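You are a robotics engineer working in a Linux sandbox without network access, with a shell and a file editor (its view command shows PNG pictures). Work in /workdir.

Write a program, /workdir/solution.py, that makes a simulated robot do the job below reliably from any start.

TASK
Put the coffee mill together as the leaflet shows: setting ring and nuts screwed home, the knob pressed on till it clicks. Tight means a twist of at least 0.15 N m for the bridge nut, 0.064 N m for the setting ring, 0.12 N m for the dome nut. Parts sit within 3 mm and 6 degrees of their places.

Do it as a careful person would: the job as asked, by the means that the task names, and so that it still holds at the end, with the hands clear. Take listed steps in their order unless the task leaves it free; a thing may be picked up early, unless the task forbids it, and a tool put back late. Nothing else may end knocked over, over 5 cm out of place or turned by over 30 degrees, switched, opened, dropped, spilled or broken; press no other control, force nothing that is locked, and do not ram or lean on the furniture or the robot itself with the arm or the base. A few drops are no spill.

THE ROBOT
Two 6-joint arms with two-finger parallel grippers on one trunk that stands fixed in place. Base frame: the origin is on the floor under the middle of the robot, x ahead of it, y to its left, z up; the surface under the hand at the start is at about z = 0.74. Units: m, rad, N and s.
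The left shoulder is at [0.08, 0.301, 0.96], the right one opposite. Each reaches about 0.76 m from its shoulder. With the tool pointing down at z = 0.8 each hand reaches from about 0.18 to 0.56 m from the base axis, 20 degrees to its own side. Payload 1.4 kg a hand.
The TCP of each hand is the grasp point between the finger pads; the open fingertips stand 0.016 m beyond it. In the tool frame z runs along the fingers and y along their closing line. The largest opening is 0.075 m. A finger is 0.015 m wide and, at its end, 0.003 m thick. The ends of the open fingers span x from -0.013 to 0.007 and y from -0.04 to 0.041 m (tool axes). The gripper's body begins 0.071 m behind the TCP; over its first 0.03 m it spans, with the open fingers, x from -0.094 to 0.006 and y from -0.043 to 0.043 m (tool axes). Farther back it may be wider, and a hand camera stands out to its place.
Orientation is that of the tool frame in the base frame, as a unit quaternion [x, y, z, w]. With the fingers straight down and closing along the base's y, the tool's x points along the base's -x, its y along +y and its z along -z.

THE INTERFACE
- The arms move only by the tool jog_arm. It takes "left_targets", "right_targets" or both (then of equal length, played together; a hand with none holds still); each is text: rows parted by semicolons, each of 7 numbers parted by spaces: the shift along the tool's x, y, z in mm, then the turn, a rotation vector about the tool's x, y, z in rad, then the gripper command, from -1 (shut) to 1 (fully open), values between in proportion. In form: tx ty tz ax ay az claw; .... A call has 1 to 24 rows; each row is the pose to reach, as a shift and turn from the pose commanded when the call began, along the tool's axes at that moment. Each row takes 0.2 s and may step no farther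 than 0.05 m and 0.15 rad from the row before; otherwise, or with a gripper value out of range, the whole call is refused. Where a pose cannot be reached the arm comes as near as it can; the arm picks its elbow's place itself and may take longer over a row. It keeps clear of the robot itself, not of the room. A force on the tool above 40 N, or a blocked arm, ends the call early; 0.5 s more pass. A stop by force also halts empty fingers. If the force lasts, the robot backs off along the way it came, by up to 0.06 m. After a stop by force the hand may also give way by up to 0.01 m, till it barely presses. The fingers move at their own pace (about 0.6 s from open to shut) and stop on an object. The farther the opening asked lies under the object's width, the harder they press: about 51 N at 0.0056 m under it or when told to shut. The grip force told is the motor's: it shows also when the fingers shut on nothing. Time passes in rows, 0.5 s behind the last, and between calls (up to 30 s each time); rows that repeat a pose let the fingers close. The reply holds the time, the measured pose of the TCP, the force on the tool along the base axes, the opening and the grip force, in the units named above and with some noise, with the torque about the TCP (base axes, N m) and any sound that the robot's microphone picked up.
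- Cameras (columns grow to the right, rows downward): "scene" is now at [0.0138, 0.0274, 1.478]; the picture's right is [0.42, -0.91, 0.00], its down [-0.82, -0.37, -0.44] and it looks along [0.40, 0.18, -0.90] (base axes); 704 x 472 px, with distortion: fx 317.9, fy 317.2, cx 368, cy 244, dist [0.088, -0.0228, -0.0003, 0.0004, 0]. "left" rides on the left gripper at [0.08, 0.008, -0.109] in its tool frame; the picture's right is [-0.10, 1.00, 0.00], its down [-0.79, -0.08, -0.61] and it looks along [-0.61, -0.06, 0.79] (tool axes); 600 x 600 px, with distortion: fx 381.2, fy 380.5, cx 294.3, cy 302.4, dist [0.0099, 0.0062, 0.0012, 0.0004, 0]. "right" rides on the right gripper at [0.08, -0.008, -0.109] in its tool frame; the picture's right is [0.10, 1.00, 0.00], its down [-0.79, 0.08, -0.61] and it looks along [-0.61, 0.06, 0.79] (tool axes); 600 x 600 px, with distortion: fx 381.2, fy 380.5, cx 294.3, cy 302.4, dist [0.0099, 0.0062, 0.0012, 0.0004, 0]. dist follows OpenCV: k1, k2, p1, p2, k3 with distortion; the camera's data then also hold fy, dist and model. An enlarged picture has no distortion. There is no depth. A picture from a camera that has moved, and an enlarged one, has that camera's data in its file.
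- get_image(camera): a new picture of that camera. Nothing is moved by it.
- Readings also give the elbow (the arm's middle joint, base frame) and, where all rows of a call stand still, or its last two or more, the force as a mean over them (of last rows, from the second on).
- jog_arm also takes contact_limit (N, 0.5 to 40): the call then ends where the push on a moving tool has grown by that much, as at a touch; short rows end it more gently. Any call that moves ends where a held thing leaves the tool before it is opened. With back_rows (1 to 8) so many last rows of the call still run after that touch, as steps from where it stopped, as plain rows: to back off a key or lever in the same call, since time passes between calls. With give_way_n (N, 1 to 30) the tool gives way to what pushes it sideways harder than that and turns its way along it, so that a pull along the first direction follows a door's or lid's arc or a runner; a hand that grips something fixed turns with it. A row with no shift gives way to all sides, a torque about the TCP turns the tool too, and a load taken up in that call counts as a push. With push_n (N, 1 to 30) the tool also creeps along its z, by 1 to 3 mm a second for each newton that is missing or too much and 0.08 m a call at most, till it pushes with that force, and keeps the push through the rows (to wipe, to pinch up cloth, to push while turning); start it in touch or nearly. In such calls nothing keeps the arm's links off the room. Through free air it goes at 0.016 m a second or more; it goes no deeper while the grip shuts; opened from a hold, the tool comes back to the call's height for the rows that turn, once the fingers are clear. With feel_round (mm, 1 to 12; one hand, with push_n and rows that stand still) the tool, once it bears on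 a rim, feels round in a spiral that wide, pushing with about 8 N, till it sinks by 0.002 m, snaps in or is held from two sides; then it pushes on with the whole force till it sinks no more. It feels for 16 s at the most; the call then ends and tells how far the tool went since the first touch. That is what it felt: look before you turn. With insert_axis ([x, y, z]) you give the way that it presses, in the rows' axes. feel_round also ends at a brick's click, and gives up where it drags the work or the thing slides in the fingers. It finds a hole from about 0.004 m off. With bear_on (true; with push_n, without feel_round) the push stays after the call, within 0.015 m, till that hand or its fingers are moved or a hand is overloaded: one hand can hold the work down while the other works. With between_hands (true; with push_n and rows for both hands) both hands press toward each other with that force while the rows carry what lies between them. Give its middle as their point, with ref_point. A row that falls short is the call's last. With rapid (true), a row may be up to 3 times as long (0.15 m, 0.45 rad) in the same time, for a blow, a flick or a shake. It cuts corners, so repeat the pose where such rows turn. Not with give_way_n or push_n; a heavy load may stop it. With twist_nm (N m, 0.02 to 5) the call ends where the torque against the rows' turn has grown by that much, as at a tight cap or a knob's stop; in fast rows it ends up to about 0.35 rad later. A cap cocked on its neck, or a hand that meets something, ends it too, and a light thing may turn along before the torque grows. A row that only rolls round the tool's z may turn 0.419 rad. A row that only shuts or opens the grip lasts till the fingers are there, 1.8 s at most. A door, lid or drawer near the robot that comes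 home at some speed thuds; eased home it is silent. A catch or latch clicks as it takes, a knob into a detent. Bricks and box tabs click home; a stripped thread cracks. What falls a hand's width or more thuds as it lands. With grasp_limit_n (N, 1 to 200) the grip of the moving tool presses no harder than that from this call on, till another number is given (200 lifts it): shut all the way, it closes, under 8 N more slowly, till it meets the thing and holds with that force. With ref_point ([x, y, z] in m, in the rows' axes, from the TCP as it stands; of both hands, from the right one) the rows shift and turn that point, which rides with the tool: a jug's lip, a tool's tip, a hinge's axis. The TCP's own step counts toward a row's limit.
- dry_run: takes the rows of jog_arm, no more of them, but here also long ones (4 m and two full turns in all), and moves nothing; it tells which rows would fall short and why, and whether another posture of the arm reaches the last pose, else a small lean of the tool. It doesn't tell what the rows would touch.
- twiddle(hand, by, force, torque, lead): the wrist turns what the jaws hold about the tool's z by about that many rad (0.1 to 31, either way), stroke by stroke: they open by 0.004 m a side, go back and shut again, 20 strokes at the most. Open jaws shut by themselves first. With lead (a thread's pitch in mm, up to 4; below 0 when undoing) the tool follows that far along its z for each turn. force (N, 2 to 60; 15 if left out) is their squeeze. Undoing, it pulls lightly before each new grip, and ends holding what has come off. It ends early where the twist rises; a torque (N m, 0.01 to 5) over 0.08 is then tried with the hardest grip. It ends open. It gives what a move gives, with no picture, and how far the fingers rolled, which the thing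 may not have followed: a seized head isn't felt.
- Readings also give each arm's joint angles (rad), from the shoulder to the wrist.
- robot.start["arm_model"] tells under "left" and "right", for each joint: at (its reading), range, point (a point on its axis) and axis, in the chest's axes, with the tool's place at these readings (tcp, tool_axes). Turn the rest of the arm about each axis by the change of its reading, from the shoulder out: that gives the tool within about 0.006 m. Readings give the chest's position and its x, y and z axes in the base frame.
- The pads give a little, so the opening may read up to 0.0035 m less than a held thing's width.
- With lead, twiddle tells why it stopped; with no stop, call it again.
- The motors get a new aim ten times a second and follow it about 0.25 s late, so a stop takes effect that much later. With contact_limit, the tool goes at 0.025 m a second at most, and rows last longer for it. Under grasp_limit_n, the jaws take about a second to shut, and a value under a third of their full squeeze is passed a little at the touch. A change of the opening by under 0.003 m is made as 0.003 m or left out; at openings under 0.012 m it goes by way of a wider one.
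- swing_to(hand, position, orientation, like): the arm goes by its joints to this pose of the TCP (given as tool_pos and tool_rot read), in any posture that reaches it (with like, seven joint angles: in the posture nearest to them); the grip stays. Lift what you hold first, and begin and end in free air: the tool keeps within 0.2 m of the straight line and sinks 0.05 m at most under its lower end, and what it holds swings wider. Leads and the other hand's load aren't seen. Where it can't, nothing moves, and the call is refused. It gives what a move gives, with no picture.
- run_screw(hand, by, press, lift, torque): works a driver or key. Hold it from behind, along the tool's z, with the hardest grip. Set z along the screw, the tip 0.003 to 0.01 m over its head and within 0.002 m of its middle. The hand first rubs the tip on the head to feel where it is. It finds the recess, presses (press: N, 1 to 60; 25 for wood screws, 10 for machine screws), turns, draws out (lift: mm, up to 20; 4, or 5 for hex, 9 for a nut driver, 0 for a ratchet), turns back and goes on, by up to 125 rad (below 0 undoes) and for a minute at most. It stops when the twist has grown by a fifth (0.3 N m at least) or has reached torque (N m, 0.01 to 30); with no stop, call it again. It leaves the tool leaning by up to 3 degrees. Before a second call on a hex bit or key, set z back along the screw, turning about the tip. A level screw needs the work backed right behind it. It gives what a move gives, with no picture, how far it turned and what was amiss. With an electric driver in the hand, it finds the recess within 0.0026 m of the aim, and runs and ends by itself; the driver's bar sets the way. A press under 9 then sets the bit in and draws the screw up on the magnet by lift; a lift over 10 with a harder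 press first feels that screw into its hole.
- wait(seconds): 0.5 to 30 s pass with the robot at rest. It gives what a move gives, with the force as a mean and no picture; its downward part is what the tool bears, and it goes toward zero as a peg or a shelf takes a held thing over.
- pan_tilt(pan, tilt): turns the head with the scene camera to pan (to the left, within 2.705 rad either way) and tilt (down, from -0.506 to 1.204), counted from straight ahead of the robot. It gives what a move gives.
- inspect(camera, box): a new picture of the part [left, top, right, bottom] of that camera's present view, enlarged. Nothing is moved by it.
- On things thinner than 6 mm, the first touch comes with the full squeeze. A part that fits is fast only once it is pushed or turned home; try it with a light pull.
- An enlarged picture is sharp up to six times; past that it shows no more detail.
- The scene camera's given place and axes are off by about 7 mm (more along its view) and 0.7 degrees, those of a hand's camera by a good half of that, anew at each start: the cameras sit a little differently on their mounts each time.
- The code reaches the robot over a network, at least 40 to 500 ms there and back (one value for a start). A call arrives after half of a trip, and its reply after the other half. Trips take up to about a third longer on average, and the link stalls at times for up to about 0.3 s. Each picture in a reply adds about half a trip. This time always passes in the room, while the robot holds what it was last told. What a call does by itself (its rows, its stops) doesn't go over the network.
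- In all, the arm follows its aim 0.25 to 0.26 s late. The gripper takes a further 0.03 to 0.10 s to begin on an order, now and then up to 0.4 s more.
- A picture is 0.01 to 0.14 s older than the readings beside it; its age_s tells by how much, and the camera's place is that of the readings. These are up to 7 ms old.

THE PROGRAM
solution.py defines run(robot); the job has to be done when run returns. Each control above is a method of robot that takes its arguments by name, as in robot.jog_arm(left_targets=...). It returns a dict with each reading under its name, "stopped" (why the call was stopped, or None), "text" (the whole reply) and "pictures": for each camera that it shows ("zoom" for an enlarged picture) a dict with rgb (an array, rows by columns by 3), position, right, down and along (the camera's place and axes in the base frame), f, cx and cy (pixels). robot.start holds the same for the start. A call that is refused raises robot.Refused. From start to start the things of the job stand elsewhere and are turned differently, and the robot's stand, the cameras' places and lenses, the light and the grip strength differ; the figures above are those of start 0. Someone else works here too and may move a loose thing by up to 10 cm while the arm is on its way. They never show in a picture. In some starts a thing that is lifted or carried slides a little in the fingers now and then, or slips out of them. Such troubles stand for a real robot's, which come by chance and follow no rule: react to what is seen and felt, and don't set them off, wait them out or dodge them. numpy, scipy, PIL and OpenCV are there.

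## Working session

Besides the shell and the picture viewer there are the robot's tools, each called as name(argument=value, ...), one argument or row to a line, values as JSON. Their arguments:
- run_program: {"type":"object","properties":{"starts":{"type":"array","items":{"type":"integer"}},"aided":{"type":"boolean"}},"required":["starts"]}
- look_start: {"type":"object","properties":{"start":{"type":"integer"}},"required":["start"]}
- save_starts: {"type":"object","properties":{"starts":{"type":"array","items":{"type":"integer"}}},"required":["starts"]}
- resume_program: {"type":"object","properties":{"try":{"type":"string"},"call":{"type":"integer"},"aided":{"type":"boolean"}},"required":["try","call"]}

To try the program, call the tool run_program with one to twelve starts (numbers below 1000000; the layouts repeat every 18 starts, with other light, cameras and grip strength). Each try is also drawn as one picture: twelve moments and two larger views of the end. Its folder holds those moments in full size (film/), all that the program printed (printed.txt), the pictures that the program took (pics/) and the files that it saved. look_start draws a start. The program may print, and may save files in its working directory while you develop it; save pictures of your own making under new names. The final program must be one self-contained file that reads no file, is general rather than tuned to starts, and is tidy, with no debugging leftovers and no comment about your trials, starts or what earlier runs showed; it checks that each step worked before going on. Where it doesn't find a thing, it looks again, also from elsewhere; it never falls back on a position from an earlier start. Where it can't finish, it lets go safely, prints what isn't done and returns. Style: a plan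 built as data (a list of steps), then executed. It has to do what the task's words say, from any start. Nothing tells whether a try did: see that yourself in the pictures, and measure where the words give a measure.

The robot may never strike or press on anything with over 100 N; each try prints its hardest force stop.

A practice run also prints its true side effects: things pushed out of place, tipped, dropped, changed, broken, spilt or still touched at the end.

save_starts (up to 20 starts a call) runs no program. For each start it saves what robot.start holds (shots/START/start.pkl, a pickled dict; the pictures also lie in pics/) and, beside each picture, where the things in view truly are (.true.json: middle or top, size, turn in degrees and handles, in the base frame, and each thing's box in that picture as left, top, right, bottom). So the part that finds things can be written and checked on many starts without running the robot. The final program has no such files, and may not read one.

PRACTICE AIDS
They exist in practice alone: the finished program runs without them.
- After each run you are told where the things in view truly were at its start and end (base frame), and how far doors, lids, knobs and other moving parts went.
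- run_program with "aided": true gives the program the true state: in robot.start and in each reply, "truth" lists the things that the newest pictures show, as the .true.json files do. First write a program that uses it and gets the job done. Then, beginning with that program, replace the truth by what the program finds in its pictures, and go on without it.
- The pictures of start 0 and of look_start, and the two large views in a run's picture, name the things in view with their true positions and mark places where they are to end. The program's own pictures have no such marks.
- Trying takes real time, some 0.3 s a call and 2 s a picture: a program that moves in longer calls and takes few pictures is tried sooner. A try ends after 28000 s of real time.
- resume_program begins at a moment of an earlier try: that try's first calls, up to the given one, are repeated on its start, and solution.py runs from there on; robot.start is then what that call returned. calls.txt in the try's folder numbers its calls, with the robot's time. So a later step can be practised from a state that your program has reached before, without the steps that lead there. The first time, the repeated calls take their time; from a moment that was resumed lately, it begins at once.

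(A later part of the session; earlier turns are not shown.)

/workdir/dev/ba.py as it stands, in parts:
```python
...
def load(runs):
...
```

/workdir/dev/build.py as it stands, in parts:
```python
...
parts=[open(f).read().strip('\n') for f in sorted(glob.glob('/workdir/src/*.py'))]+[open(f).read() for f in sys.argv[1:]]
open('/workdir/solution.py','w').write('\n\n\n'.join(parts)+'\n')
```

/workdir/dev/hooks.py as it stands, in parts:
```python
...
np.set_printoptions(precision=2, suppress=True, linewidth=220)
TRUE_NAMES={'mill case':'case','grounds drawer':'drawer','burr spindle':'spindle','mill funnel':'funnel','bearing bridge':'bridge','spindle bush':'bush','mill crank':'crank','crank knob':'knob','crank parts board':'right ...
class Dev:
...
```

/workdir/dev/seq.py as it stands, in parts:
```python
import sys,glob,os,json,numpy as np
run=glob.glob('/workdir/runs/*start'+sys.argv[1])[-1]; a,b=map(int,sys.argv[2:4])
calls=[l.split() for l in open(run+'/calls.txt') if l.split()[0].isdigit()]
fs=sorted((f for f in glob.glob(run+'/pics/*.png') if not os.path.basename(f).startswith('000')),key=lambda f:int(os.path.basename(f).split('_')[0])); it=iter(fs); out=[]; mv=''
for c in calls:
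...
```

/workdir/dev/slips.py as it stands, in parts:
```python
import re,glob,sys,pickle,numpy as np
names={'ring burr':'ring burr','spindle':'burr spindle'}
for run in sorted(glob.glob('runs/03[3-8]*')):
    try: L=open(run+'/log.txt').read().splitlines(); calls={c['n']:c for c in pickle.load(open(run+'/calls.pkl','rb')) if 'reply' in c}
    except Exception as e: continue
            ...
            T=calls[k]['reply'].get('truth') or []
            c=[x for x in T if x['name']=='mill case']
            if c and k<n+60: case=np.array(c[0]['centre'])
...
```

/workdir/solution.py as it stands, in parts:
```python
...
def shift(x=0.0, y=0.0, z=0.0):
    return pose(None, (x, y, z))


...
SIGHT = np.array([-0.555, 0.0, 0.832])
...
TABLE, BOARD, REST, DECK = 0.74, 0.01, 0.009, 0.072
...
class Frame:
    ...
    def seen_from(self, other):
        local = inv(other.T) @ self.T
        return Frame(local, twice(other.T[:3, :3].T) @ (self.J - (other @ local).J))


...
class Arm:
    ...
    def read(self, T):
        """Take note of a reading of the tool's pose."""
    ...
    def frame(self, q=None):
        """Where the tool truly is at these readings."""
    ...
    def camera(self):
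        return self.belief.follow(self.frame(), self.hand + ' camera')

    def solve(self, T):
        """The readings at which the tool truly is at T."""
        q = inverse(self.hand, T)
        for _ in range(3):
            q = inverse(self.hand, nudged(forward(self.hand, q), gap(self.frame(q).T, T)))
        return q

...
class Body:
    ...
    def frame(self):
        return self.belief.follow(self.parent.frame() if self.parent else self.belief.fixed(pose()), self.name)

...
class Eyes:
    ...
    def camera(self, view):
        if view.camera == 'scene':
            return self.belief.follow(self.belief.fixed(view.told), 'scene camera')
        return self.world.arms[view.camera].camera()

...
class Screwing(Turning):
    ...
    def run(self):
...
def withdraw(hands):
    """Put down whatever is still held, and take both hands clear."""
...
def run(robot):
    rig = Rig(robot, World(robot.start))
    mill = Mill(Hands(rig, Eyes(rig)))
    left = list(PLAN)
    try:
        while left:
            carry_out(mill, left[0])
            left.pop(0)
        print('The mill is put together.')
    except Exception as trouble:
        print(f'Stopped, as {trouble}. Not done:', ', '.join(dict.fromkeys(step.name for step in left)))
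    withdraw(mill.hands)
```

```bash
cd /workdir && sed -n 30,68p dev/hooks.py | cut -c1-230; awk '/ STEP 15 /{f=1} / PASSED /{if(f){print; exit}} f' runs/038_start181/log.txt | grep -v "      [+-] [^d]" | cut -c1-150 | tail -32
```

```text
        return f
def true_gap(body):
    ts=Dev.truth.get(body.kind)
    if not ts: return ''
    T=body.T; c=apply(T,body.shape.centre); t=min(ts,key=lambda t:norm(t['centre']-c))
    if t['n']!=Dev.n: return ''
    d=(c-t['centre'])*1e3
    return f"err {d[0]:.1f} {d[1]:.1f} {d[2]:.1f} tilt {np.degrees(angle(T[:3,2],UP)):.1f}/{t['tilt']}"+('' if body.shape.turned else f" yaw {np.degrees(wrap(yaw_of(T)-np.radians(t['yaw']))):.1f}")
def overlay(view,traces,name):
    im=(255*(view.rgb/255)**.65).astype(np.uint8)
    for fit,ok in traces:
        if fit is None: continue
        tr=fit.trace
        if not len(tr.points): continue
        px=view.pixels(apply(fit.T,tr.points)); hits=getattr(fit,'hits',np.zeros(len(px)))
        if len(hits)!=len(px): hits=np.zeros(len(px))
        for x,h in zip(px,hits): cv2.circle(im,tuple(np.rint(x*16).astype(int)),12,((0,255,0) if h>.4 else (0,160,255)) if ok else (255,0,255),-1,cv2.LINE_AA,4)
    os.makedirs('ov',exist_ok=True); cv2.imwrite(f'ov/{name}.jpg',im[...,::-1],[cv2.IMWRITE_JPEG_QUALITY,88])
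_match=match
def match(view,shape,T,doubt,others,*a,**k):
    fit=_match(view,shape,T,doubt,others,*a,**k); Dev.fit=fit; Dev.args=(T,doubt); return fit
_measure=Eyes.measure
def measure(self,view,body,blinds,*a,**k):
    Dev.fit=None; r=_measure(self,view,body,blinds,*a,**k); f=Dev.fit
    if f is not None:
        view.__dict__.setdefault('traces',[]).append((f,r.good))
        view.__dict__.setdefault('cases',[]).append(dict(name=body.name,kind=body.kind,T=Dev.args[0],doubt=Dev.args[1],fit=f.T,q=f.quality,ok=r.good))
        log(f"      {'+' if r.good else '-'} {body.name:14s} n{len(f.trace.points):3d} q{f.quality:.2f} s{getattr(f,'surprise',0):4.1f} mv",mm(gap(Dev.args[0],f.T)).round(1),true_gap(body))
    return r
Eyes.measure=measure
def snapshot(view):
    w=Dev.world; os.makedirs('snap',exist_ok=True)
    pickle.dump(dict(n=Dev.n,camera=view.camera,T=view.T,cases=view.__dict__.get('cases',[]),bodies={b.name:b.T for b in w.known()},arms={h:(a.T,a.opening,a.q) for h,a in w.arms.items()},truth={k:v for k,v in Dev.truth.items() if 
_take=Eyes.take_in
def take_in(self,view,*a,**k):
    log('   look',view.camera,f'f{view.f:.0f}'); r=_take(self,view,*a,**k)
    if Dev.draw: overlay(view,view.__dict__.get('traces',[]),f'{Dev.n:04d}')
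    snapshot(view); return r
Eyes.take_in=take_in
1009 1491.6 GLANCE False dome nut 0.77 before [-0.8 -0.3  1.1] after [-0.7 -0.6  1. ] sight [ 0.62  0.14 -0.77]
1011 1493.0    look left f762
1011 1493.0       + dome nut       n160 q0.65 s 1.0 mv [ 0.3  0.2  0.  -0.2  0.3  0.4] err 4.1 -0.7 1.4 tilt 0.3/3
1014 1495.8    settle True 3 [-0.3 -1.2 -0.  -0.4  0.   0. ] -> [-0.1  0.3  0.1  0.1 -0.  -0. ]
1015 1495.8    look left f762
1015 1495.8       + dome nut       n157 q0.65 s 0.1 mv [ 0.   0.  -0.  -0.2 -0.1 -0. ] err 3.6 -1.4 1.4 tilt 0.5/3
1017 1497.9    settle True 2 [ 0.2  0.6  0.   0.1  0.1 -0. ] -> [ 0.2 -0.5  0.3 -0.3  0.2 -0.1]
1018 1497.9    look left f762
1018 1497.9       + dome nut       n161 q0.66 s 0.0 mv [-0.   0.  -0.1 -0.  -0.  -0. ] err 4.0 -1.3 1.2 tilt 0.2/3
1020 1500.0    settle True 2 [ 0.  -0.6  0.2 -0.1  0.3 -0. ] -> [0.5 0.1 0.1 0.1 0.4 0. ]
1021 1500.0    look left f762
1021 1500.0       + dome nut       n161 q0.66 s 0.0 mv [ 0.   0.  -0.  -0.1  0.   0. ] err 3.8 -0.8 1.3 tilt 0.4/3
1021 1500.0 LINED dome nut [ 0.2 -0.1  0.1  0.1  0.3 -0. ] z 158.9
1023 1502.2    look scene f1659
1023 1502.2       + dome nut       n 75 q0.83 s 0.7 mv [ 0.5  0.1  0.1 -1.4  1.  -0.5] err 3.6 -0.9 0.1 tilt 1.8/1
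1023 1502.2 GLANCE False dome nut 0.83 before [-1.   0.2  0.8] after [-0.9 -0.1  0.7] sight [ 0.61  0.14 -0.78]
1025 1503.6    look left f762
1025 1503.6       + dome nut       n161 q0.63 s 1.0 mv [ 0.3  0.  -0.2  0.8  0.8  0.6] err 4.2 -1.0 1.4 tilt 2.1/1
1028 1506.5    settle True 3 [ 1.9  1.1  3.  -0.3 -1.7  0. ] -> [ 0.3  0.4  0.7 -0.2 -0.1 -0. ]
1029 1506.5    look left f762
1029 1506.5       + dome nut       n159 q0.63 s 0.4 mv [ 0.  -0.  -0.2  0.5 -0.1 -0.1] err 4.1 -1.1 0.3 tilt 0.5/2
1029 1506.5 LINED dome nut [-0.2  0.5  1.  -0.1 -0.1  0. ] z 158.0
1031 1508.7    look scene f1681
1031 1508.7       + dome nut       n110 q0.81 s 1.0 mv [ 0.6 -0.2  0.3 -0.3  1.2 -0.7] err 3.7 -0.6 0.1 tilt 1.4/2
1031 1508.7 GLANCE False dome nut 0.81 before [-1.1  0.6  0.8] after [-0.8  0.2  0.7] sight [ 0.64  0.14 -0.76]
1033 1510.3    look left f762
1033 1510.3       + dome nut       n161 q0.61 s 1.0 mv [ 0.4 -0.2 -0.   0.5  0.5  0.5] err 3.8 -1.0 0.7 tilt 1.2/1
1039 1515.5    settle True 6 [ 1.4 -1.5  1.6  0.1 -0.3 -0. ] -> [ 0.3 -0.1 -0.7 -0.1 -0.1  0.2]
1040 1515.5    look left f762
1040 1515.5       + dome nut       n166 q0.55 s 0.1 mv [ 0.1  0.  -0.1 -0.   0.3  0.3] err 4.2 -1.0 0.1 tilt 1.0/2
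1040 1515.5 LINED dome nut [ 0.1 -0.4 -0.8 -0.4 -0.1  0. ] z 159.8
1041 1517.9 PASSED 156.5 [ 2.3  0.9  2.3 -0.4 -0.4  0. ] Mz 0.0 F [ 0.2 -0.1  6.7] lead [  4.  16.  17. -26.   9.  -3.] open 0.0165 35.3
```

```bash
cd /workdir && sed -n '/^class Belief/,$p' src/50_belief.py; sed -n '/^class Frame/,/^def /p' src/50_belief.py; sed -n 10,29p dev/hooks.py | cut -c1-250; nproc; ls shots
```

```text
class Belief:
    """One Kalman filter over all unknown poses and calibrations."""

    ROOM = 240

    def __init__(self):
        self.values, self.slots = {}, {}
        self.P = np.zeros((self.ROOM, self.ROOM))

    def put(self, name, value, covariance):
        """Set an unknown afresh, independent of all others."""
        if name not in self.slots:
            used = max((s.stop for s in self.slots.values()), default=0)
            self.slots[name] = slice(used, used + len(covariance))
        s = self.slots[name]
        self.values[name] = value
        self.P[s] = self.P[:, s] = 0
        self.P[s, s] = covariance

    def blur(self, name, covariance, keep=1.0):
        s = self.slots[name]
        if keep < 1:
            self.values[name] = self.values[name] * keep
            self.P[s] *= keep
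            self.P[:, s] *= keep
        self.P[s, s] += covariance

    def state(self):
        return dict(self.values), self.P.copy()

    def restore(self, state):
        self.values, self.P = dict(state[0]), state[1].copy()

    def fixed(self, T):
        return Frame(T, np.zeros((6, self.ROOM)))

    def follow(self, parent, name):
        """The frame that the unknown pose of this name makes within its parent."""
        frame = parent @ self.values[name]
        frame.J[:, self.slots[name]] += twice(parent.T[:3, :3])
        return frame

    def replace(self, name, frame):
        """Let the unknown pose of this name be a frame derived from the others."""
        s = self.slots[name]
        rows = frame.J @ self.P
        own = rows @ frame.J.T
        self.P[s], self.P[:, s] = rows, rows.T
        self.P[s, s] = own
        self.values[name] = frame.T

    def doubt(self, frame):
        return frame.J @ self.P @ frame.J.T

    def learn(self, J, information, pull):
        """Take in a measurement of J times the unknowns: its information, and that times the surprise."""
        PJ = self.P @ J.T
        gain = PJ @ np.linalg.inv(np.eye(len(J)) + information @ J @ PJ)
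        step = gain @ pull
        self.P -= gain @ information @ PJ.T
        self.P = (self.P + self.P.T) / 2
        for name, value in self.values.items():
            change = step[self.slots[name]]
            self.values[name] = nudged(value, change) if value.ndim == 2 else value + change

    def observe(self, J, surprise, deviations):
        weights = np.diag(1 / np.square(deviations))
        self.learn(J, weights, weights @ surprise)
class Frame:
    """A pose, and how a change in each of the unknowns would nudge it."""

    def __init__(self, T, J):
        self.T, self.J = T, J

    def __matmul__(self, local):
        T = self.T @ local
        J = self.J.copy()
        J[:3] -= skew(T[:3, 3] - self.T[:3, 3]) @ self.J[3:]
        return Frame(T, J)

    def seen_from(self, other):
        local = inv(other.T) @ self.T
        return Frame(local, twice(other.T[:3, :3].T) @ (self.J - (other @ local).J))


def twice(R):
def say(*a): log(*a); print(Dev.n,*a)
def mm(g): return np.r_[g[:3]*1e3,np.degrees(g[3:])]
def note_truth(r):
    seen={}
    for t in r.get('truth') or []: seen.setdefault(TRUE_NAMES.get(t['name'],t['name']),[]).append(dict(t,n=Dev.n))
    Dev.truth.update(seen)
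class Spy:
    def __init__(s,robot): s.r=robot; s.start=robot.start; s.Refused=robot.Refused; note_truth(robot.start)
    def __getattr__(s,name):
        def f(**k):
            Dev.n+=1
            if Dev.t>CFG.get('tmax',2400): raise RuntimeError('time cap')
            try: r=getattr(s.r,name)(**k)
            except s.Refused as e: log('REFUSED',name,e); Dev.calls.append(dict(n=Dev.n,name=name,args=k,refused=str(e))); raise
            Dev.t=r.get('t',Dev.t); note_truth(r)
            w=Dev.world
            Dev.calls.append(dict(n=Dev.n,name=name,args=k,reply={a:b for a,b in r.items() if a not in('pictures','text')},before={h:(a.q.copy(),a.aim.copy()) for h,a in w.arms.items()} if w else None))
            odd={a:b for a,b in r.items() if b is not None and a not in('text','pictures','truth','t','chest position','chest axes','head pan, tilt','stops so far') and not a.startswith(('left_','right_')) and 'joints allow' not in a}
            if odd and name not in('inspect','get_image'): log('  ',name,odd)
            return r
2
0
1
10
1004
1005
11
12
13
14
15
16
17
2
3
4
5
6
7
8
9
```

save_starts(
  starts=[181,183,184,185,187,188,189,191,193,195,211,147,150,152,156,151,153],
)

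```text
shots/181: start.pkl, pics/000_scene.true.json, pics/000_right.true.json, pics/000_left.true.json
shots/183: start.pkl, pics/000_scene.true.json, pics/000_right.true.json, pics/000_left.true.json
shots/184: start.pkl, pics/000_scene.true.json, pics/000_right.true.json, pics/000_left.true.json
shots/185: start.pkl, pics/000_scene.true.json, pics/000_right.true.json, pics/000_left.true.json
shots/187: start.pkl, pics/000_scene.true.json, pics/000_right.true.json, pics/000_left.true.json
shots/188: start.pkl, pics/000_scene.true.json, pics/000_right.true.json, pics/000_left.true.json
shots/189: start.pkl, pics/000_scene.true.json, pics/000_right.true.json, pics/000_left.true.json
shots/191: start.pkl, pics/000_scene.true.json, pics/000_right.true.json, pics/000_left.true.json
shots/193: start.pkl, pics/000_scene.true.json, pics/000_right.true.json, pics/000_left.true.json
shots/195: start.pkl, pics/000_scene.true.json, pics/000_right.true.json, pics/000_left.true.json
shots/211: start.pkl, pics/000_scene.true.json, pics/000_right.true.json, pics/000_left.true.json
shots/147: start.pkl, pics/000_scene.true.json, pics/000_right.true.json, pics/000_left.true.json
shots/150: start.pkl, pics/000_scene.true.json, pics/000_right.true.json, pics/000_left.true.json
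shots/152: start.pkl, pics/000_scene.true.json, pics/000_right.true.json, pics/000_left.true.json
shots/156: start.pkl, pics/000_scene.true.json, pics/000_right.true.json, pics/000_left.true.json
shots/151: start.pkl, pics/000_scene.true.json, pics/000_right.true.json, pics/000_left.true.json
shots/153: start.pkl, pics/000_scene.true.json, pics/000_right.true.json, pics/000_left.true.json
```

```bash
cd /workdir && mkdir -p ops && cat > dev/exact.py <<'E'
# exact offline replay of an aided run with its own code; records the filter's linear operations -> ops/START.pkl
import sys,glob,os,json,pickle,time
os.environ['OMP_NUM_THREADS']=os.environ['OPENBLAS_NUM_THREADS']='1'
from PIL import Image
from scipy import sparse
START=sys.argv[1]; RUN=glob.glob('/workdir/runs/*start'+START)[-1]; text=open(RUN+'/solution.py').read(); end='    withdraw(mill.hands)\n'
exec(compile(text[:text.index(end)+len(end)],'old','exec')); cv2.setNumThreads(1)
CALLS=pickle.load(open(RUN+'/calls.pkl','rb')); FILES=iter(sorted((f for f in glob.glob(RUN+'/pics/*.png') if not os.path.basename(f).startswith('000')),key=lambda f:int(os.path.basename(f).split('_')[0])))
class Diverged(BaseException): pass
NAMES_={'mill case':'case','grounds drawer':'drawer','burr spindle':'spindle','mill funnel':'funnel','bearing bridge':'bridge','spindle bush':'bush','mill crank':'crank','crank knob':'knob'}
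class S: n=0; ctx=None; truth={}; ids=0
class Fake:
    start=pickle.load(open(f'/workdir/shots/{START}/start.pkl','rb'))
    class Refused(Exception): pass
    def __getattr__(s,name):
        def f(**k):
            if S.n>=len(CALLS) or CALLS[S.n]['name']!=name: raise Diverged
            c=CALLS[S.n]; S.n+=1
            if 'refused' in c: raise Fake.Refused(c['refused'])
            r=dict(c['reply'])
            for t in r.get('truth') or []: S.truth.setdefault((NAMES_.get(t['name'],t['name']),S.n),[]).append(t); S.truth[NAMES_.get(t['name'],t['name'])]=t
            if name in('inspect','get_image'):
                fn=next(FILES); d=json.load(open(fn[:-4]+'.json')); d['rgb']=np.array(Image.open(fn).convert('RGB')); r['pictures']={'zoom' if name=='inspect' else k['camera']:d}
            return r
        return f
OPS=[]; sp=sparse.csr_matrix
def hook(cls,name):
    def deco(g): old=getattr(cls,name); setattr(cls,name,lambda *a,**k: g(old,*a,**k))
    return deco
@hook(Belief,'put')
def _(old,b,name,value,cov): old(b,name,value,cov); OPS.append(('put',name,b.slots[name],cov))
@hook(Belief,'blur')
def _(old,b,name,cov,keep=1.0): old(b,name,cov,keep); OPS.append(('blur',name,b.slots[name],cov,keep))
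@hook(Belief,'replace')
def _(old,b,name,frame): OPS.append(('replace',name,b.slots[name],sp(frame.J))); old(b,name,frame)
@hook(Belief,'state')
def _(old,b): S.ids+=1; OPS.append(('state',S.ids)); return (*old(b),S.ids)
@hook(Belief,'restore')
def _(old,b,st): OPS.append(('restore',st[2])); old(b,st)
@hook(Belief,'learn')
def _(old,b,J,info,pull):
    PJ=b.P@J.T; step=PJ@np.linalg.solve(np.eye(len(J))+info@J@PJ,pull); OPS.append(('learn',sp(J),info,pull,step.astype('f4'),S.ctx)); old(b,J,info,pull)
def context(eyes,view,body):
    T=body.frame().seen_from(eyes.camera(view)).T
    return dict(name=body.name,T=T,centre=body.shape.centre,radius=body.shape.radius,camera=view.camera,held=getattr(body.parent,'hand',None),n=S.n,f=view.f)
@hook(Eyes,'measure')
def _(old,e,view,body,*a):
    S.ctx=context(e,view,body); keep=e.world.keep_above_floor
    def kab(b): S.ctx=None; keep(b)
    e.world.keep_above_floor=kab
    try: return old(e,view,body,*a)
    finally: S.ctx=None; del e.world.keep_above_floor
def mark(tag,w,arm):
    body,case=arm.load,w['case']; ts=S.truth.get((body.kind,S.n))
    if not ts or body is case: return
    f=(body.frame()@shift(*body.shape.centre)).seen_from(case.frame()); R=case.T[:3,:3]; foot_=np.r_[S.truth['case']['centre'][:2],TABLE]
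    err=min((R@f.T[:3,3]-(t['centre']-foot_) for t in ts),key=norm); OPS.append(('mark',tag,body.name,S.n,sp(R@f.J[:3]),err,arm.T[:3,:3]@SIGHT))
@hook(Mill,'line_up')
def _(old,m,arm,*a): S.lining=True; old(m,arm,*a); S.lining=False
@hook(Hands,'watch')
def _(old,h,arm,*a):
    r=old(h,arm,*a)
    if getattr(S,'lining',0): mark('line',h.world,arm)
    return r
t0=time.time()
try: run(Fake())
except Diverged: print('diverged')
pickle.dump(OPS,open(f'/workdir/ops/{START}.pkl','wb')); print(START,S.n,len(CALLS),len(OPS),round(time.time()-t0))
E
printf '%s\n' 181 152 | xargs -P2 -I{} python3 dev/exact.py {} 2>&1 | tail
```

```text
The mill is put together.
152 1446 1446 4619 188
The mill is put together.
181 1291 1291 4561 231
```

```bash
cd /workdir && ls && wc -l src/* && ls dev ops && nproc
```

```text
cks
data
dev
log.txt
ops
pics
runs
shots
solution.py
src
start0
    12 src/00_head.py
    89 src/10_geometry.py
    99 src/20_mesh.py
   189 src/30_view.py
    80 src/35_kinematics.py
    83 src/40_shapes.py
    65 src/42_hand.py
    29 src/45_rest.py
   102 src/50_belief.py
   139 src/55_match.py
   100 src/60_arm.py
   136 src/62_world.py
   203 src/65_rig.py
   153 src/70_eyes.py
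   244 src/72_search.py
   124 src/75_holds.py
   134 src/77_route.py
   145 src/78_finder.py
   138 src/80_hands.py
   364 src/85_mill.py
   256 src/87_screw.py
    78 src/90_plan.py
  2962 total
dev:
F.npy
absent.py
ba.py
base0.py
build.py
calls.py
cfg.py
col.py
common.py
crops.py
deck.py
det.py
detv.py
dims.py
draw18.py
ed.py
emu.py
exact.py
exp1.py
exp10.py
exp11.py
exp12.py
exp13.py
exp2.py
exp20.py
exp3.py
exp4.py
exp5.py
exp6.py
exp7.py
exp7a.py
exp8.py
exp9.py
false.py
fingerfit.py
fr.py
hooks.py
lay.py
lay2.py
leadcmp.py
leads.py
lg.sh
lint.py
main.py
mk.sh
mock.py
mont.py
mos.py
ov.py
overlay0.py
par.json
raw.py
replay.py
ring.py
ring2.py
ring3.py
ring4.py
ring5.py
ring6.py
ring7.py
ring8.py
seq.py
shapes_par.py
short.py
sl.sh
slide.py
slips.py
solution_039.py
src_036
src_037
src_038
src_039
surv.py
tq.py
tw.py
two.py
upend.py
why.py

ops:
152.pkl
181.pkl
2
```

```bash
cd /workdir && cat src/50_belief.py src/70_eyes.py
```

```text
# ---------------------------------------------------------------- what is known, and how well

class Frame:
    """A pose, and how a change in each of the unknowns would nudge it."""

    def __init__(self, T, J):
        self.T, self.J = T, J

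    def __matmul__(self, local):
        T = self.T @ local
        J = self.J.copy()
        J[:3] -= skew(T[:3, 3] - self.T[:3, 3]) @ self.J[3:]
        return Frame(T, J)

    def seen_from(self, other):
        local = inv(other.T) @ self.T
        return Frame(local, twice(other.T[:3, :3].T) @ (self.J - (other @ local).J))


def twice(R):
    return np.kron(np.eye(2), R)


def spread(*deviations):
    return np.diag(np.square(np.hstack(deviations)))


def about_point(point, shifts, turns):
    """The doubt of a pose that may shift, and turn about a point away from its origin."""
    lever = np.eye(6)
    lever[:3, 3:] = skew(point)
    return lever @ spread(np.broadcast_to(shifts, 3), np.broadcast_to(turns, 3)) @ lever.T


class Belief:
    """One Kalman filter over all unknown poses and calibrations."""

    ROOM = 240

    def __init__(self):
        self.values, self.slots = {}, {}
        self.P = np.zeros((self.ROOM, self.ROOM))

    def put(self, name, value, covariance):
        """Set an unknown afresh, independent of all others."""
        if name not in self.slots:
            used = max((s.stop for s in self.slots.values()), default=0)
            self.slots[name] = slice(used, used + len(covariance))
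        s = self.slots[name]
        self.values[name] = value
        self.P[s] = self.P[:, s] = 0
        self.P[s, s] = covariance

    def blur(self, name, covariance, keep=1.0):
        s = self.slots[name]
        if keep < 1:
            self.values[name] = self.values[name] * keep
            self.P[s] *= keep
            self.P[:, s] *= keep
        self.P[s, s] += covariance

    def state(self):
        return dict(self.values), self.P.copy()

    def restore(self, state):
        self.values, self.P = dict(state[0]), state[1].copy()

    def fixed(self, T):
        return Frame(T, np.zeros((6, self.ROOM)))

    def follow(self, parent, name):
        """The frame that the unknown pose of this name makes within its parent."""
        frame = parent @ self.values[name]
        frame.J[:, self.slots[name]] += twice(parent.T[:3, :3])
        return frame

    def replace(self, name, frame):
        """Let the unknown pose of this name be a frame derived from the others."""
        s = self.slots[name]
        rows = frame.J @ self.P
        own = rows @ frame.J.T
        self.P[s], self.P[:, s] = rows, rows.T
        self.P[s, s] = own
        self.values[name] = frame.T

    def doubt(self, frame):
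        return frame.J @ self.P @ frame.J.T

    def learn(self, J, information, pull):
        """Take in a measurement of J times the unknowns: its information, and that times the surprise."""
        PJ = self.P @ J.T
        gain = PJ @ np.linalg.inv(np.eye(len(J)) + information @ J @ PJ)
        step = gain @ pull
        self.P -= gain @ information @ PJ.T
        self.P = (self.P + self.P.T) / 2
        for name, value in self.values.items():
            change = step[self.slots[name]]
            self.values[name] = nudged(value, change) if value.ndim == 2 else value + change

    def observe(self, J, surprise, deviations):
        weights = np.diag(1 / np.square(deviations))
        self.learn(J, weights, weights @ surprise)
# ---------------------------------------------------------------- looking

Sighting = collections.namedtuple('Sighting', 'fit good')


class Eyes:
    """Takes pictures and lets the belief learn from them."""

    def __init__(self, rig):
        self.rig, self.world, self.belief = rig, rig.world, rig.world.belief
        self.whole = {camera: View(picture) for camera, picture in rig.robot.start['pictures'].items()}

    def camera(self, view):
        if view.camera == 'scene':
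            return self.belief.follow(self.belief.fixed(view.told), 'scene camera')
        return self.world.arms[view.camera].camera()

    def picture(self, camera, points=None, least=150):
        """A new picture, enlarged around the points if any are given."""
        whole, robot = self.whole[camera], self.rig.robot
        whole.camera = camera
        if points is None:
            view = View(robot.get_image(camera=camera)['pictures'][camera])
        else:
            whole.T = self.camera(whole).T
            pixels = np.clip(whole.project(points), 0, whole.size)
            aspect = whole.size / whole.size[0]
            half = min(max((np.ptp(pixels, axis=0) / aspect).max() * 0.55 + 12, least / 2), whole.size[0] / 2) * aspect
            middle = np.clip((pixels.min(0) + pixels.max(0)) / 2, half, whole.size - half)
            view = View(robot.inspect(camera=camera, box=np.r_[middle - half, middle + half].astype(int).tolist())
                        ['pictures']['zoom'])
        view.camera, whole.told = camera, view.told
        if camera != 'scene':
            arm = self.world.arms[camera]
            arm.read(view.told @ inv(arm.mount))
        view.T = self.camera(view).T
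        return view

    def mosaic(self, points, f=1600.0):
        """One sharp picture from the head of all that lies around the points, put together from enlarged ones."""
        whole = self.whole['scene']
        whole.T = self.camera(whole).T
        pixels, size = np.clip(whole.project(points), 1, whole.size - 1), whole.size * whole.f / f
        low = np.minimum(pixels.min(0), whole.size - size)
        high = np.maximum(pixels.max(0) - size, low)
        corners = itertools.product(*map(np.linspace, low, high, np.ceil((high - low) / size / 0.9).astype(int) + 1))
        boxes = [np.r_[at, at + size].astype(int).tolist() for at in corners
                 if ((pixels >= at) & (pixels <= at + size)).all(1).any()]
        tiles = [self.rig.robot.inspect(camera='scene', box=box)['pictures']['zoom'] for box in boxes]
        view = stitched(tiles, f)
        view.camera = 'scene'
        view.T = self.camera(view).T
        return view

    def blinds(self, view):
        """The parts of the robot that may hide something in a view."""
        solids = [(PLATE, pose())]
        for hand, arm in self.world.arms.items():
            solids += arm.solids()[:2 if hand == view.camera else None]
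        return solids

    def in_the_way(self, view, body, blinds):
        back = inv(view.T)
        return [(shape, back @ T) for shape, T in blinds + [(other.shape, other.T) for other in self.world.known(body)]]

    def fit(self, view, body, blinds):
        frame = body.frame().seen_from(self.camera(view))
        return frame, match(view, body.shape, frame.T, self.belief.doubt(frame), self.in_the_way(view, body, blinds))

    def measure(self, view, body, blinds, least=0.4):
        """Fit a body to a view, and learn from that if the fit is good. Returns the fit and whether it was."""
        frame, fit = self.fit(view, body, blinds)
        good = bool(fit) and fit.quality >= least and fit.surprise < 30
        if good:
            self.belief.learn(frame.J, fit.information, fit.pull)
            if not body.parent:
                self.world.keep_above_floor(body)
            view.T = self.camera(view).T
        return Sighting(fit, good)

    def follow_slide(self, view, body, pinch):
        """Allow for a small or a large slide in the fingers if the picture shows edges that only a slide explains."""
        blinds, before = self.blinds(view), self.belief.state()
        stay, others = self.fit(view, body, blinds)[1], self.in_the_way(view, body, blinds)
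        for size in (1, 3.5)[:1 + (stay.quality < 0.45)] if stay else ():
            body.unsettle((2.5 * size * MM, 0.3 * MM, 2.5 * size * MM), (0.02, 0.1 * size, 0.02), pinch)
            slid = self.fit(view, body, blinds)[1]
            better = slid.merit() > max(stay.merit() + 0.06, 0.42)
            if better and preference(view, body.shape, (slid.T, stay.T), others, 0.6 * MM) > 0.2:
                return
            self.belief.restore(before)

    def tell_ends(self, view, body):
        """A round body may have much the same outline either way round. Turn it over if its finer edges say so."""
        blinds, before = self.blinds(view), self.belief.state()
        stay = self.fit(view, body, blinds)[1]
        body.turn_over()
        body.unsettle(1.5 * MM, 0.05)
        over, good = self.measure(view, body, blinds, max(stay.quality - 0.12, 0.42) if stay else 1.0)
        if not good or preference(view, body.shape, (over.T, stay.T), self.in_the_way(view, body, blinds), 0.6 * MM) < 0.15:
            self.belief.restore(before)

    def measure_all(self, view, bodies, blinds):
        """Measure the bodies in turn. Returns how well those on the table fit, and the good fits by body."""
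        seen = {body: self.measure(view, body, blinds) for body in bodies}
        tried = [each for body, each in seen.items() if each.fit and not isinstance(body.parent, Arm)]
        weights = [min(len(fit.trace.points), 100) + 1 for fit, _ in tried]
        score = np.average([fit.quality * good for fit, good in tried], weights=weights) if len(tried) > 1 else 1.0
        return score, {body: fit for body, (fit, good) in seen.items() if good}

    def take_in(self, view, apart=()):
        """Learn from all known things that show in a view. Returns the good fits by body.

        Where a hand's wide view shows little as expected, its arm or the mill may be farther off than was thought."""
        blinds, case, sizes = self.blinds(view), self.world['case'], {}
        for body in self.world.known(self.world['leaflet'], *apart):
            pixels = view.project(apply(body.T, body.shape.skin[0]))
            pixels = pixels[view.within(pixels)]
            if len(pixels) > (8 if body.kind in BOARDS else 60):
                sizes[body] = body.kind not in BOARDS, np.ptp(pixels, axis=0).sum() * len(pixels)
        shown, before = sorted(sizes, key=sizes.get, reverse=True), self.belief.state()
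        score, fits = self.measure_all(view, shown, blinds)
        if score > 0.44 or view.camera == 'scene' or view.f > 1.2 * self.whole[view.camera].f:
            return fits
        best = max(score + 0.12, 0.42), fits, self.belief.state()
        guesses = [(self.world.arms[view.camera].unlearn, body) for body in shown if not isinstance(body.parent, Arm)][:4]
        guesses += [(lambda: case.unsettle((12 * MM, 12 * MM, 0), (0, 0, 0.08)), case)] * (case in shown and not case.parent)
        for loosen, anchor in guesses:
            self.belief.restore(before)
            loosen()
            trial = self.measure_all(view, sorted(shown, key=lambda body: body is not anchor), blinds)
            best = max(best, (*trial, self.belief.state()), key=first)
        self.belief.restore(best[2])
        view.T = self.camera(view).T
        return best[1]

    def look(self, arm, *bodies):
        """Look at these bodies with a hand's camera. Returns the good fits by body."""
        points = np.vstack([apply(body.T, body.shape.corners) for body in bodies]) if bodies else None
        return self.take_in(self.picture(arm.hand, points, 200))

    def glance(self, body):
        """Look at a body from the head, which sees across the hands' line of sight."""
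        return self.take_in(self.picture('scene', apply(body.T, body.shape.corners), 118))

    def find_fingers(self, arm):
        """Learn from the fingers' outline how the hand's camera really sits."""
        tips = [(x, y, z) for x in (-0.02, 0.007) for y in (-arm.opening / 2, arm.opening / 2) for z in (-0.02, TIP)]
        view = self.picture(arm.hand, apply(arm.T, tips), 230)
        frame = arm.frame().seen_from(arm.camera())
        fit = match(view, fingers_shape(arm.opening), frame.T, self.belief.doubt(frame), [(PALM, frame.T @ shift(z=0.012))])
        if fit and fit.quality > 0.25:
            self.belief.learn(frame.J, fit.information, fit.pull)
```

```bash
cd /workdir && cat dev/exact.py && (for s in 147 150 156 183 184 185 187 188; do echo $s; done | nohup xargs -P 2 -I{} sh -c 'python3 dev/exact.py {} > /tmp/exact_{}.log 2>&1' > /dev/null 2>&1 &)
```

```text
# exact offline replay of an aided run with its own code; records the filter's linear operations -> ops/START.pkl
import sys,glob,os,json,pickle,time
os.environ['OMP_NUM_THREADS']=os.environ['OPENBLAS_NUM_THREADS']='1'
from PIL import Image
from scipy import sparse
START=sys.argv[1]; RUN=glob.glob('/workdir/runs/*start'+START)[-1]; text=open(RUN+'/solution.py').read(); end='    withdraw(mill.hands)\n'
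exec(compile(text[:text.index(end)+len(end)],'old','exec')); cv2.setNumThreads(1)
CALLS=pickle.load(open(RUN+'/calls.pkl','rb')); FILES=iter(sorted((f for f in glob.glob(RUN+'/pics/*.png') if not os.path.basename(f).startswith('000')),key=lambda f:int(os.path.basename(f).split('_')[0])))
class Diverged(BaseException): pass
NAMES_={'mill case':'case','grounds drawer':'drawer','burr spindle':'spindle','mill funnel':'funnel','bearing bridge':'bridge','spindle bush':'bush','mill crank':'crank','crank knob':'knob'}
class S: n=0; ctx=None; truth={}; ids=0
class Fake:
    start=pickle.load(open(f'/workdir/shots/{START}/start.pkl','rb'))
    class Refused(Exception): pass
    def __getattr__(s,name):
        def f(**k):
            if S.n>=len(CALLS) or CALLS[S.n]['name']!=name: raise Diverged
            c=CALLS[S.n]; S.n+=1
            if 'refused' in c: raise Fake.Refused(c['refused'])
            r=dict(c['reply'])
            for t in r.get('truth') or []: S.truth.setdefault((NAMES_.get(t['name'],t['name']),S.n),[]).append(t); S.truth[NAMES_.get(t['name'],t['name'])]=t
            if name in('inspect','get_image'):
                fn=next(FILES); d=json.load(open(fn[:-4]+'.json')); d['rgb']=np.array(Image.open(fn).convert('RGB')); r['pictures']={'zoom' if name=='inspect' else k['camera']:d}
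            return r
        return f
OPS=[]; sp=sparse.csr_matrix
def hook(cls,name):
    def deco(g): old=getattr(cls,name); setattr(cls,name,lambda *a,**k: g(old,*a,**k))
    return deco
@hook(Belief,'put')
def _(old,b,name,value,cov): old(b,name,value,cov); OPS.append(('put',name,b.slots[name],cov))
@hook(Belief,'blur')
def _(old,b,name,cov,keep=1.0): old(b,name,cov,keep); OPS.append(('blur',name,b.slots[name],cov,keep))
@hook(Belief,'replace')
def _(old,b,name,frame): OPS.append(('replace',name,b.slots[name],sp(frame.J))); old(b,name,frame)
@hook(Belief,'state')
def _(old,b): S.ids+=1; OPS.append(('state',S.ids)); return (*old(b),S.ids)
@hook(Belief,'restore')
def _(old,b,st): OPS.append(('restore',st[2])); old(b,st)
@hook(Belief,'learn')
def _(old,b,J,info,pull):
    PJ=b.P@J.T; step=PJ@np.linalg.solve(np.eye(len(J))+info@J@PJ,pull); OPS.append(('learn',sp(J),info,pull,step.astype('f4'),S.ctx)); old(b,J,info,pull)
def context(eyes,view,body):
    T=body.frame().seen_from(eyes.camera(view)).T
    return dict(name=body.name,T=T,centre=body.shape.centre,radius=body.shape.radius,camera=view.camera,held=getattr(body.parent,'hand',None),n=S.n,f=view.f)
@hook(Eyes,'measure')
def _(old,e,view,body,*a):
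    S.ctx=context(e,view,body); keep=e.world.keep_above_floor
    def kab(b): S.ctx=None; keep(b)
    e.world.keep_above_floor=kab
    try: return old(e,view,body,*a)
    finally: S.ctx=None; del e.world.keep_above_floor
def mark(tag,w,arm):
    body,case=arm.load,w['case']; ts=S.truth.get((body.kind,S.n))
    if not ts or body is case: return
    f=(body.frame()@shift(*body.shape.centre)).seen_from(case.frame()); R=case.T[:3,:3]; foot_=np.r_[S.truth['case']['centre'][:2],TABLE]
    err=min((R@f.T[:3,3]-(t['centre']-foot_) for t in ts),key=norm); OPS.append(('mark',tag,body.name,S.n,sp(R@f.J[:3]),err,arm.T[:3,:3]@SIGHT))
@hook(Mill,'line_up')
def _(old,m,arm,*a): S.lining=True; old(m,arm,*a); S.lining=False
@hook(Hands,'watch')
def _(old,h,arm,*a):
    r=old(h,arm,*a)
    if getattr(S,'lining',0): mark('line',h.world,arm)
    return r
t0=time.time()
try: run(Fake())
except Diverged: print('diverged')
pickle.dump(OPS,open(f'/workdir/ops/{START}.pkl','wb')); print(START,S.n,len(CALLS),len(OPS),round(time.time()-t0))
```

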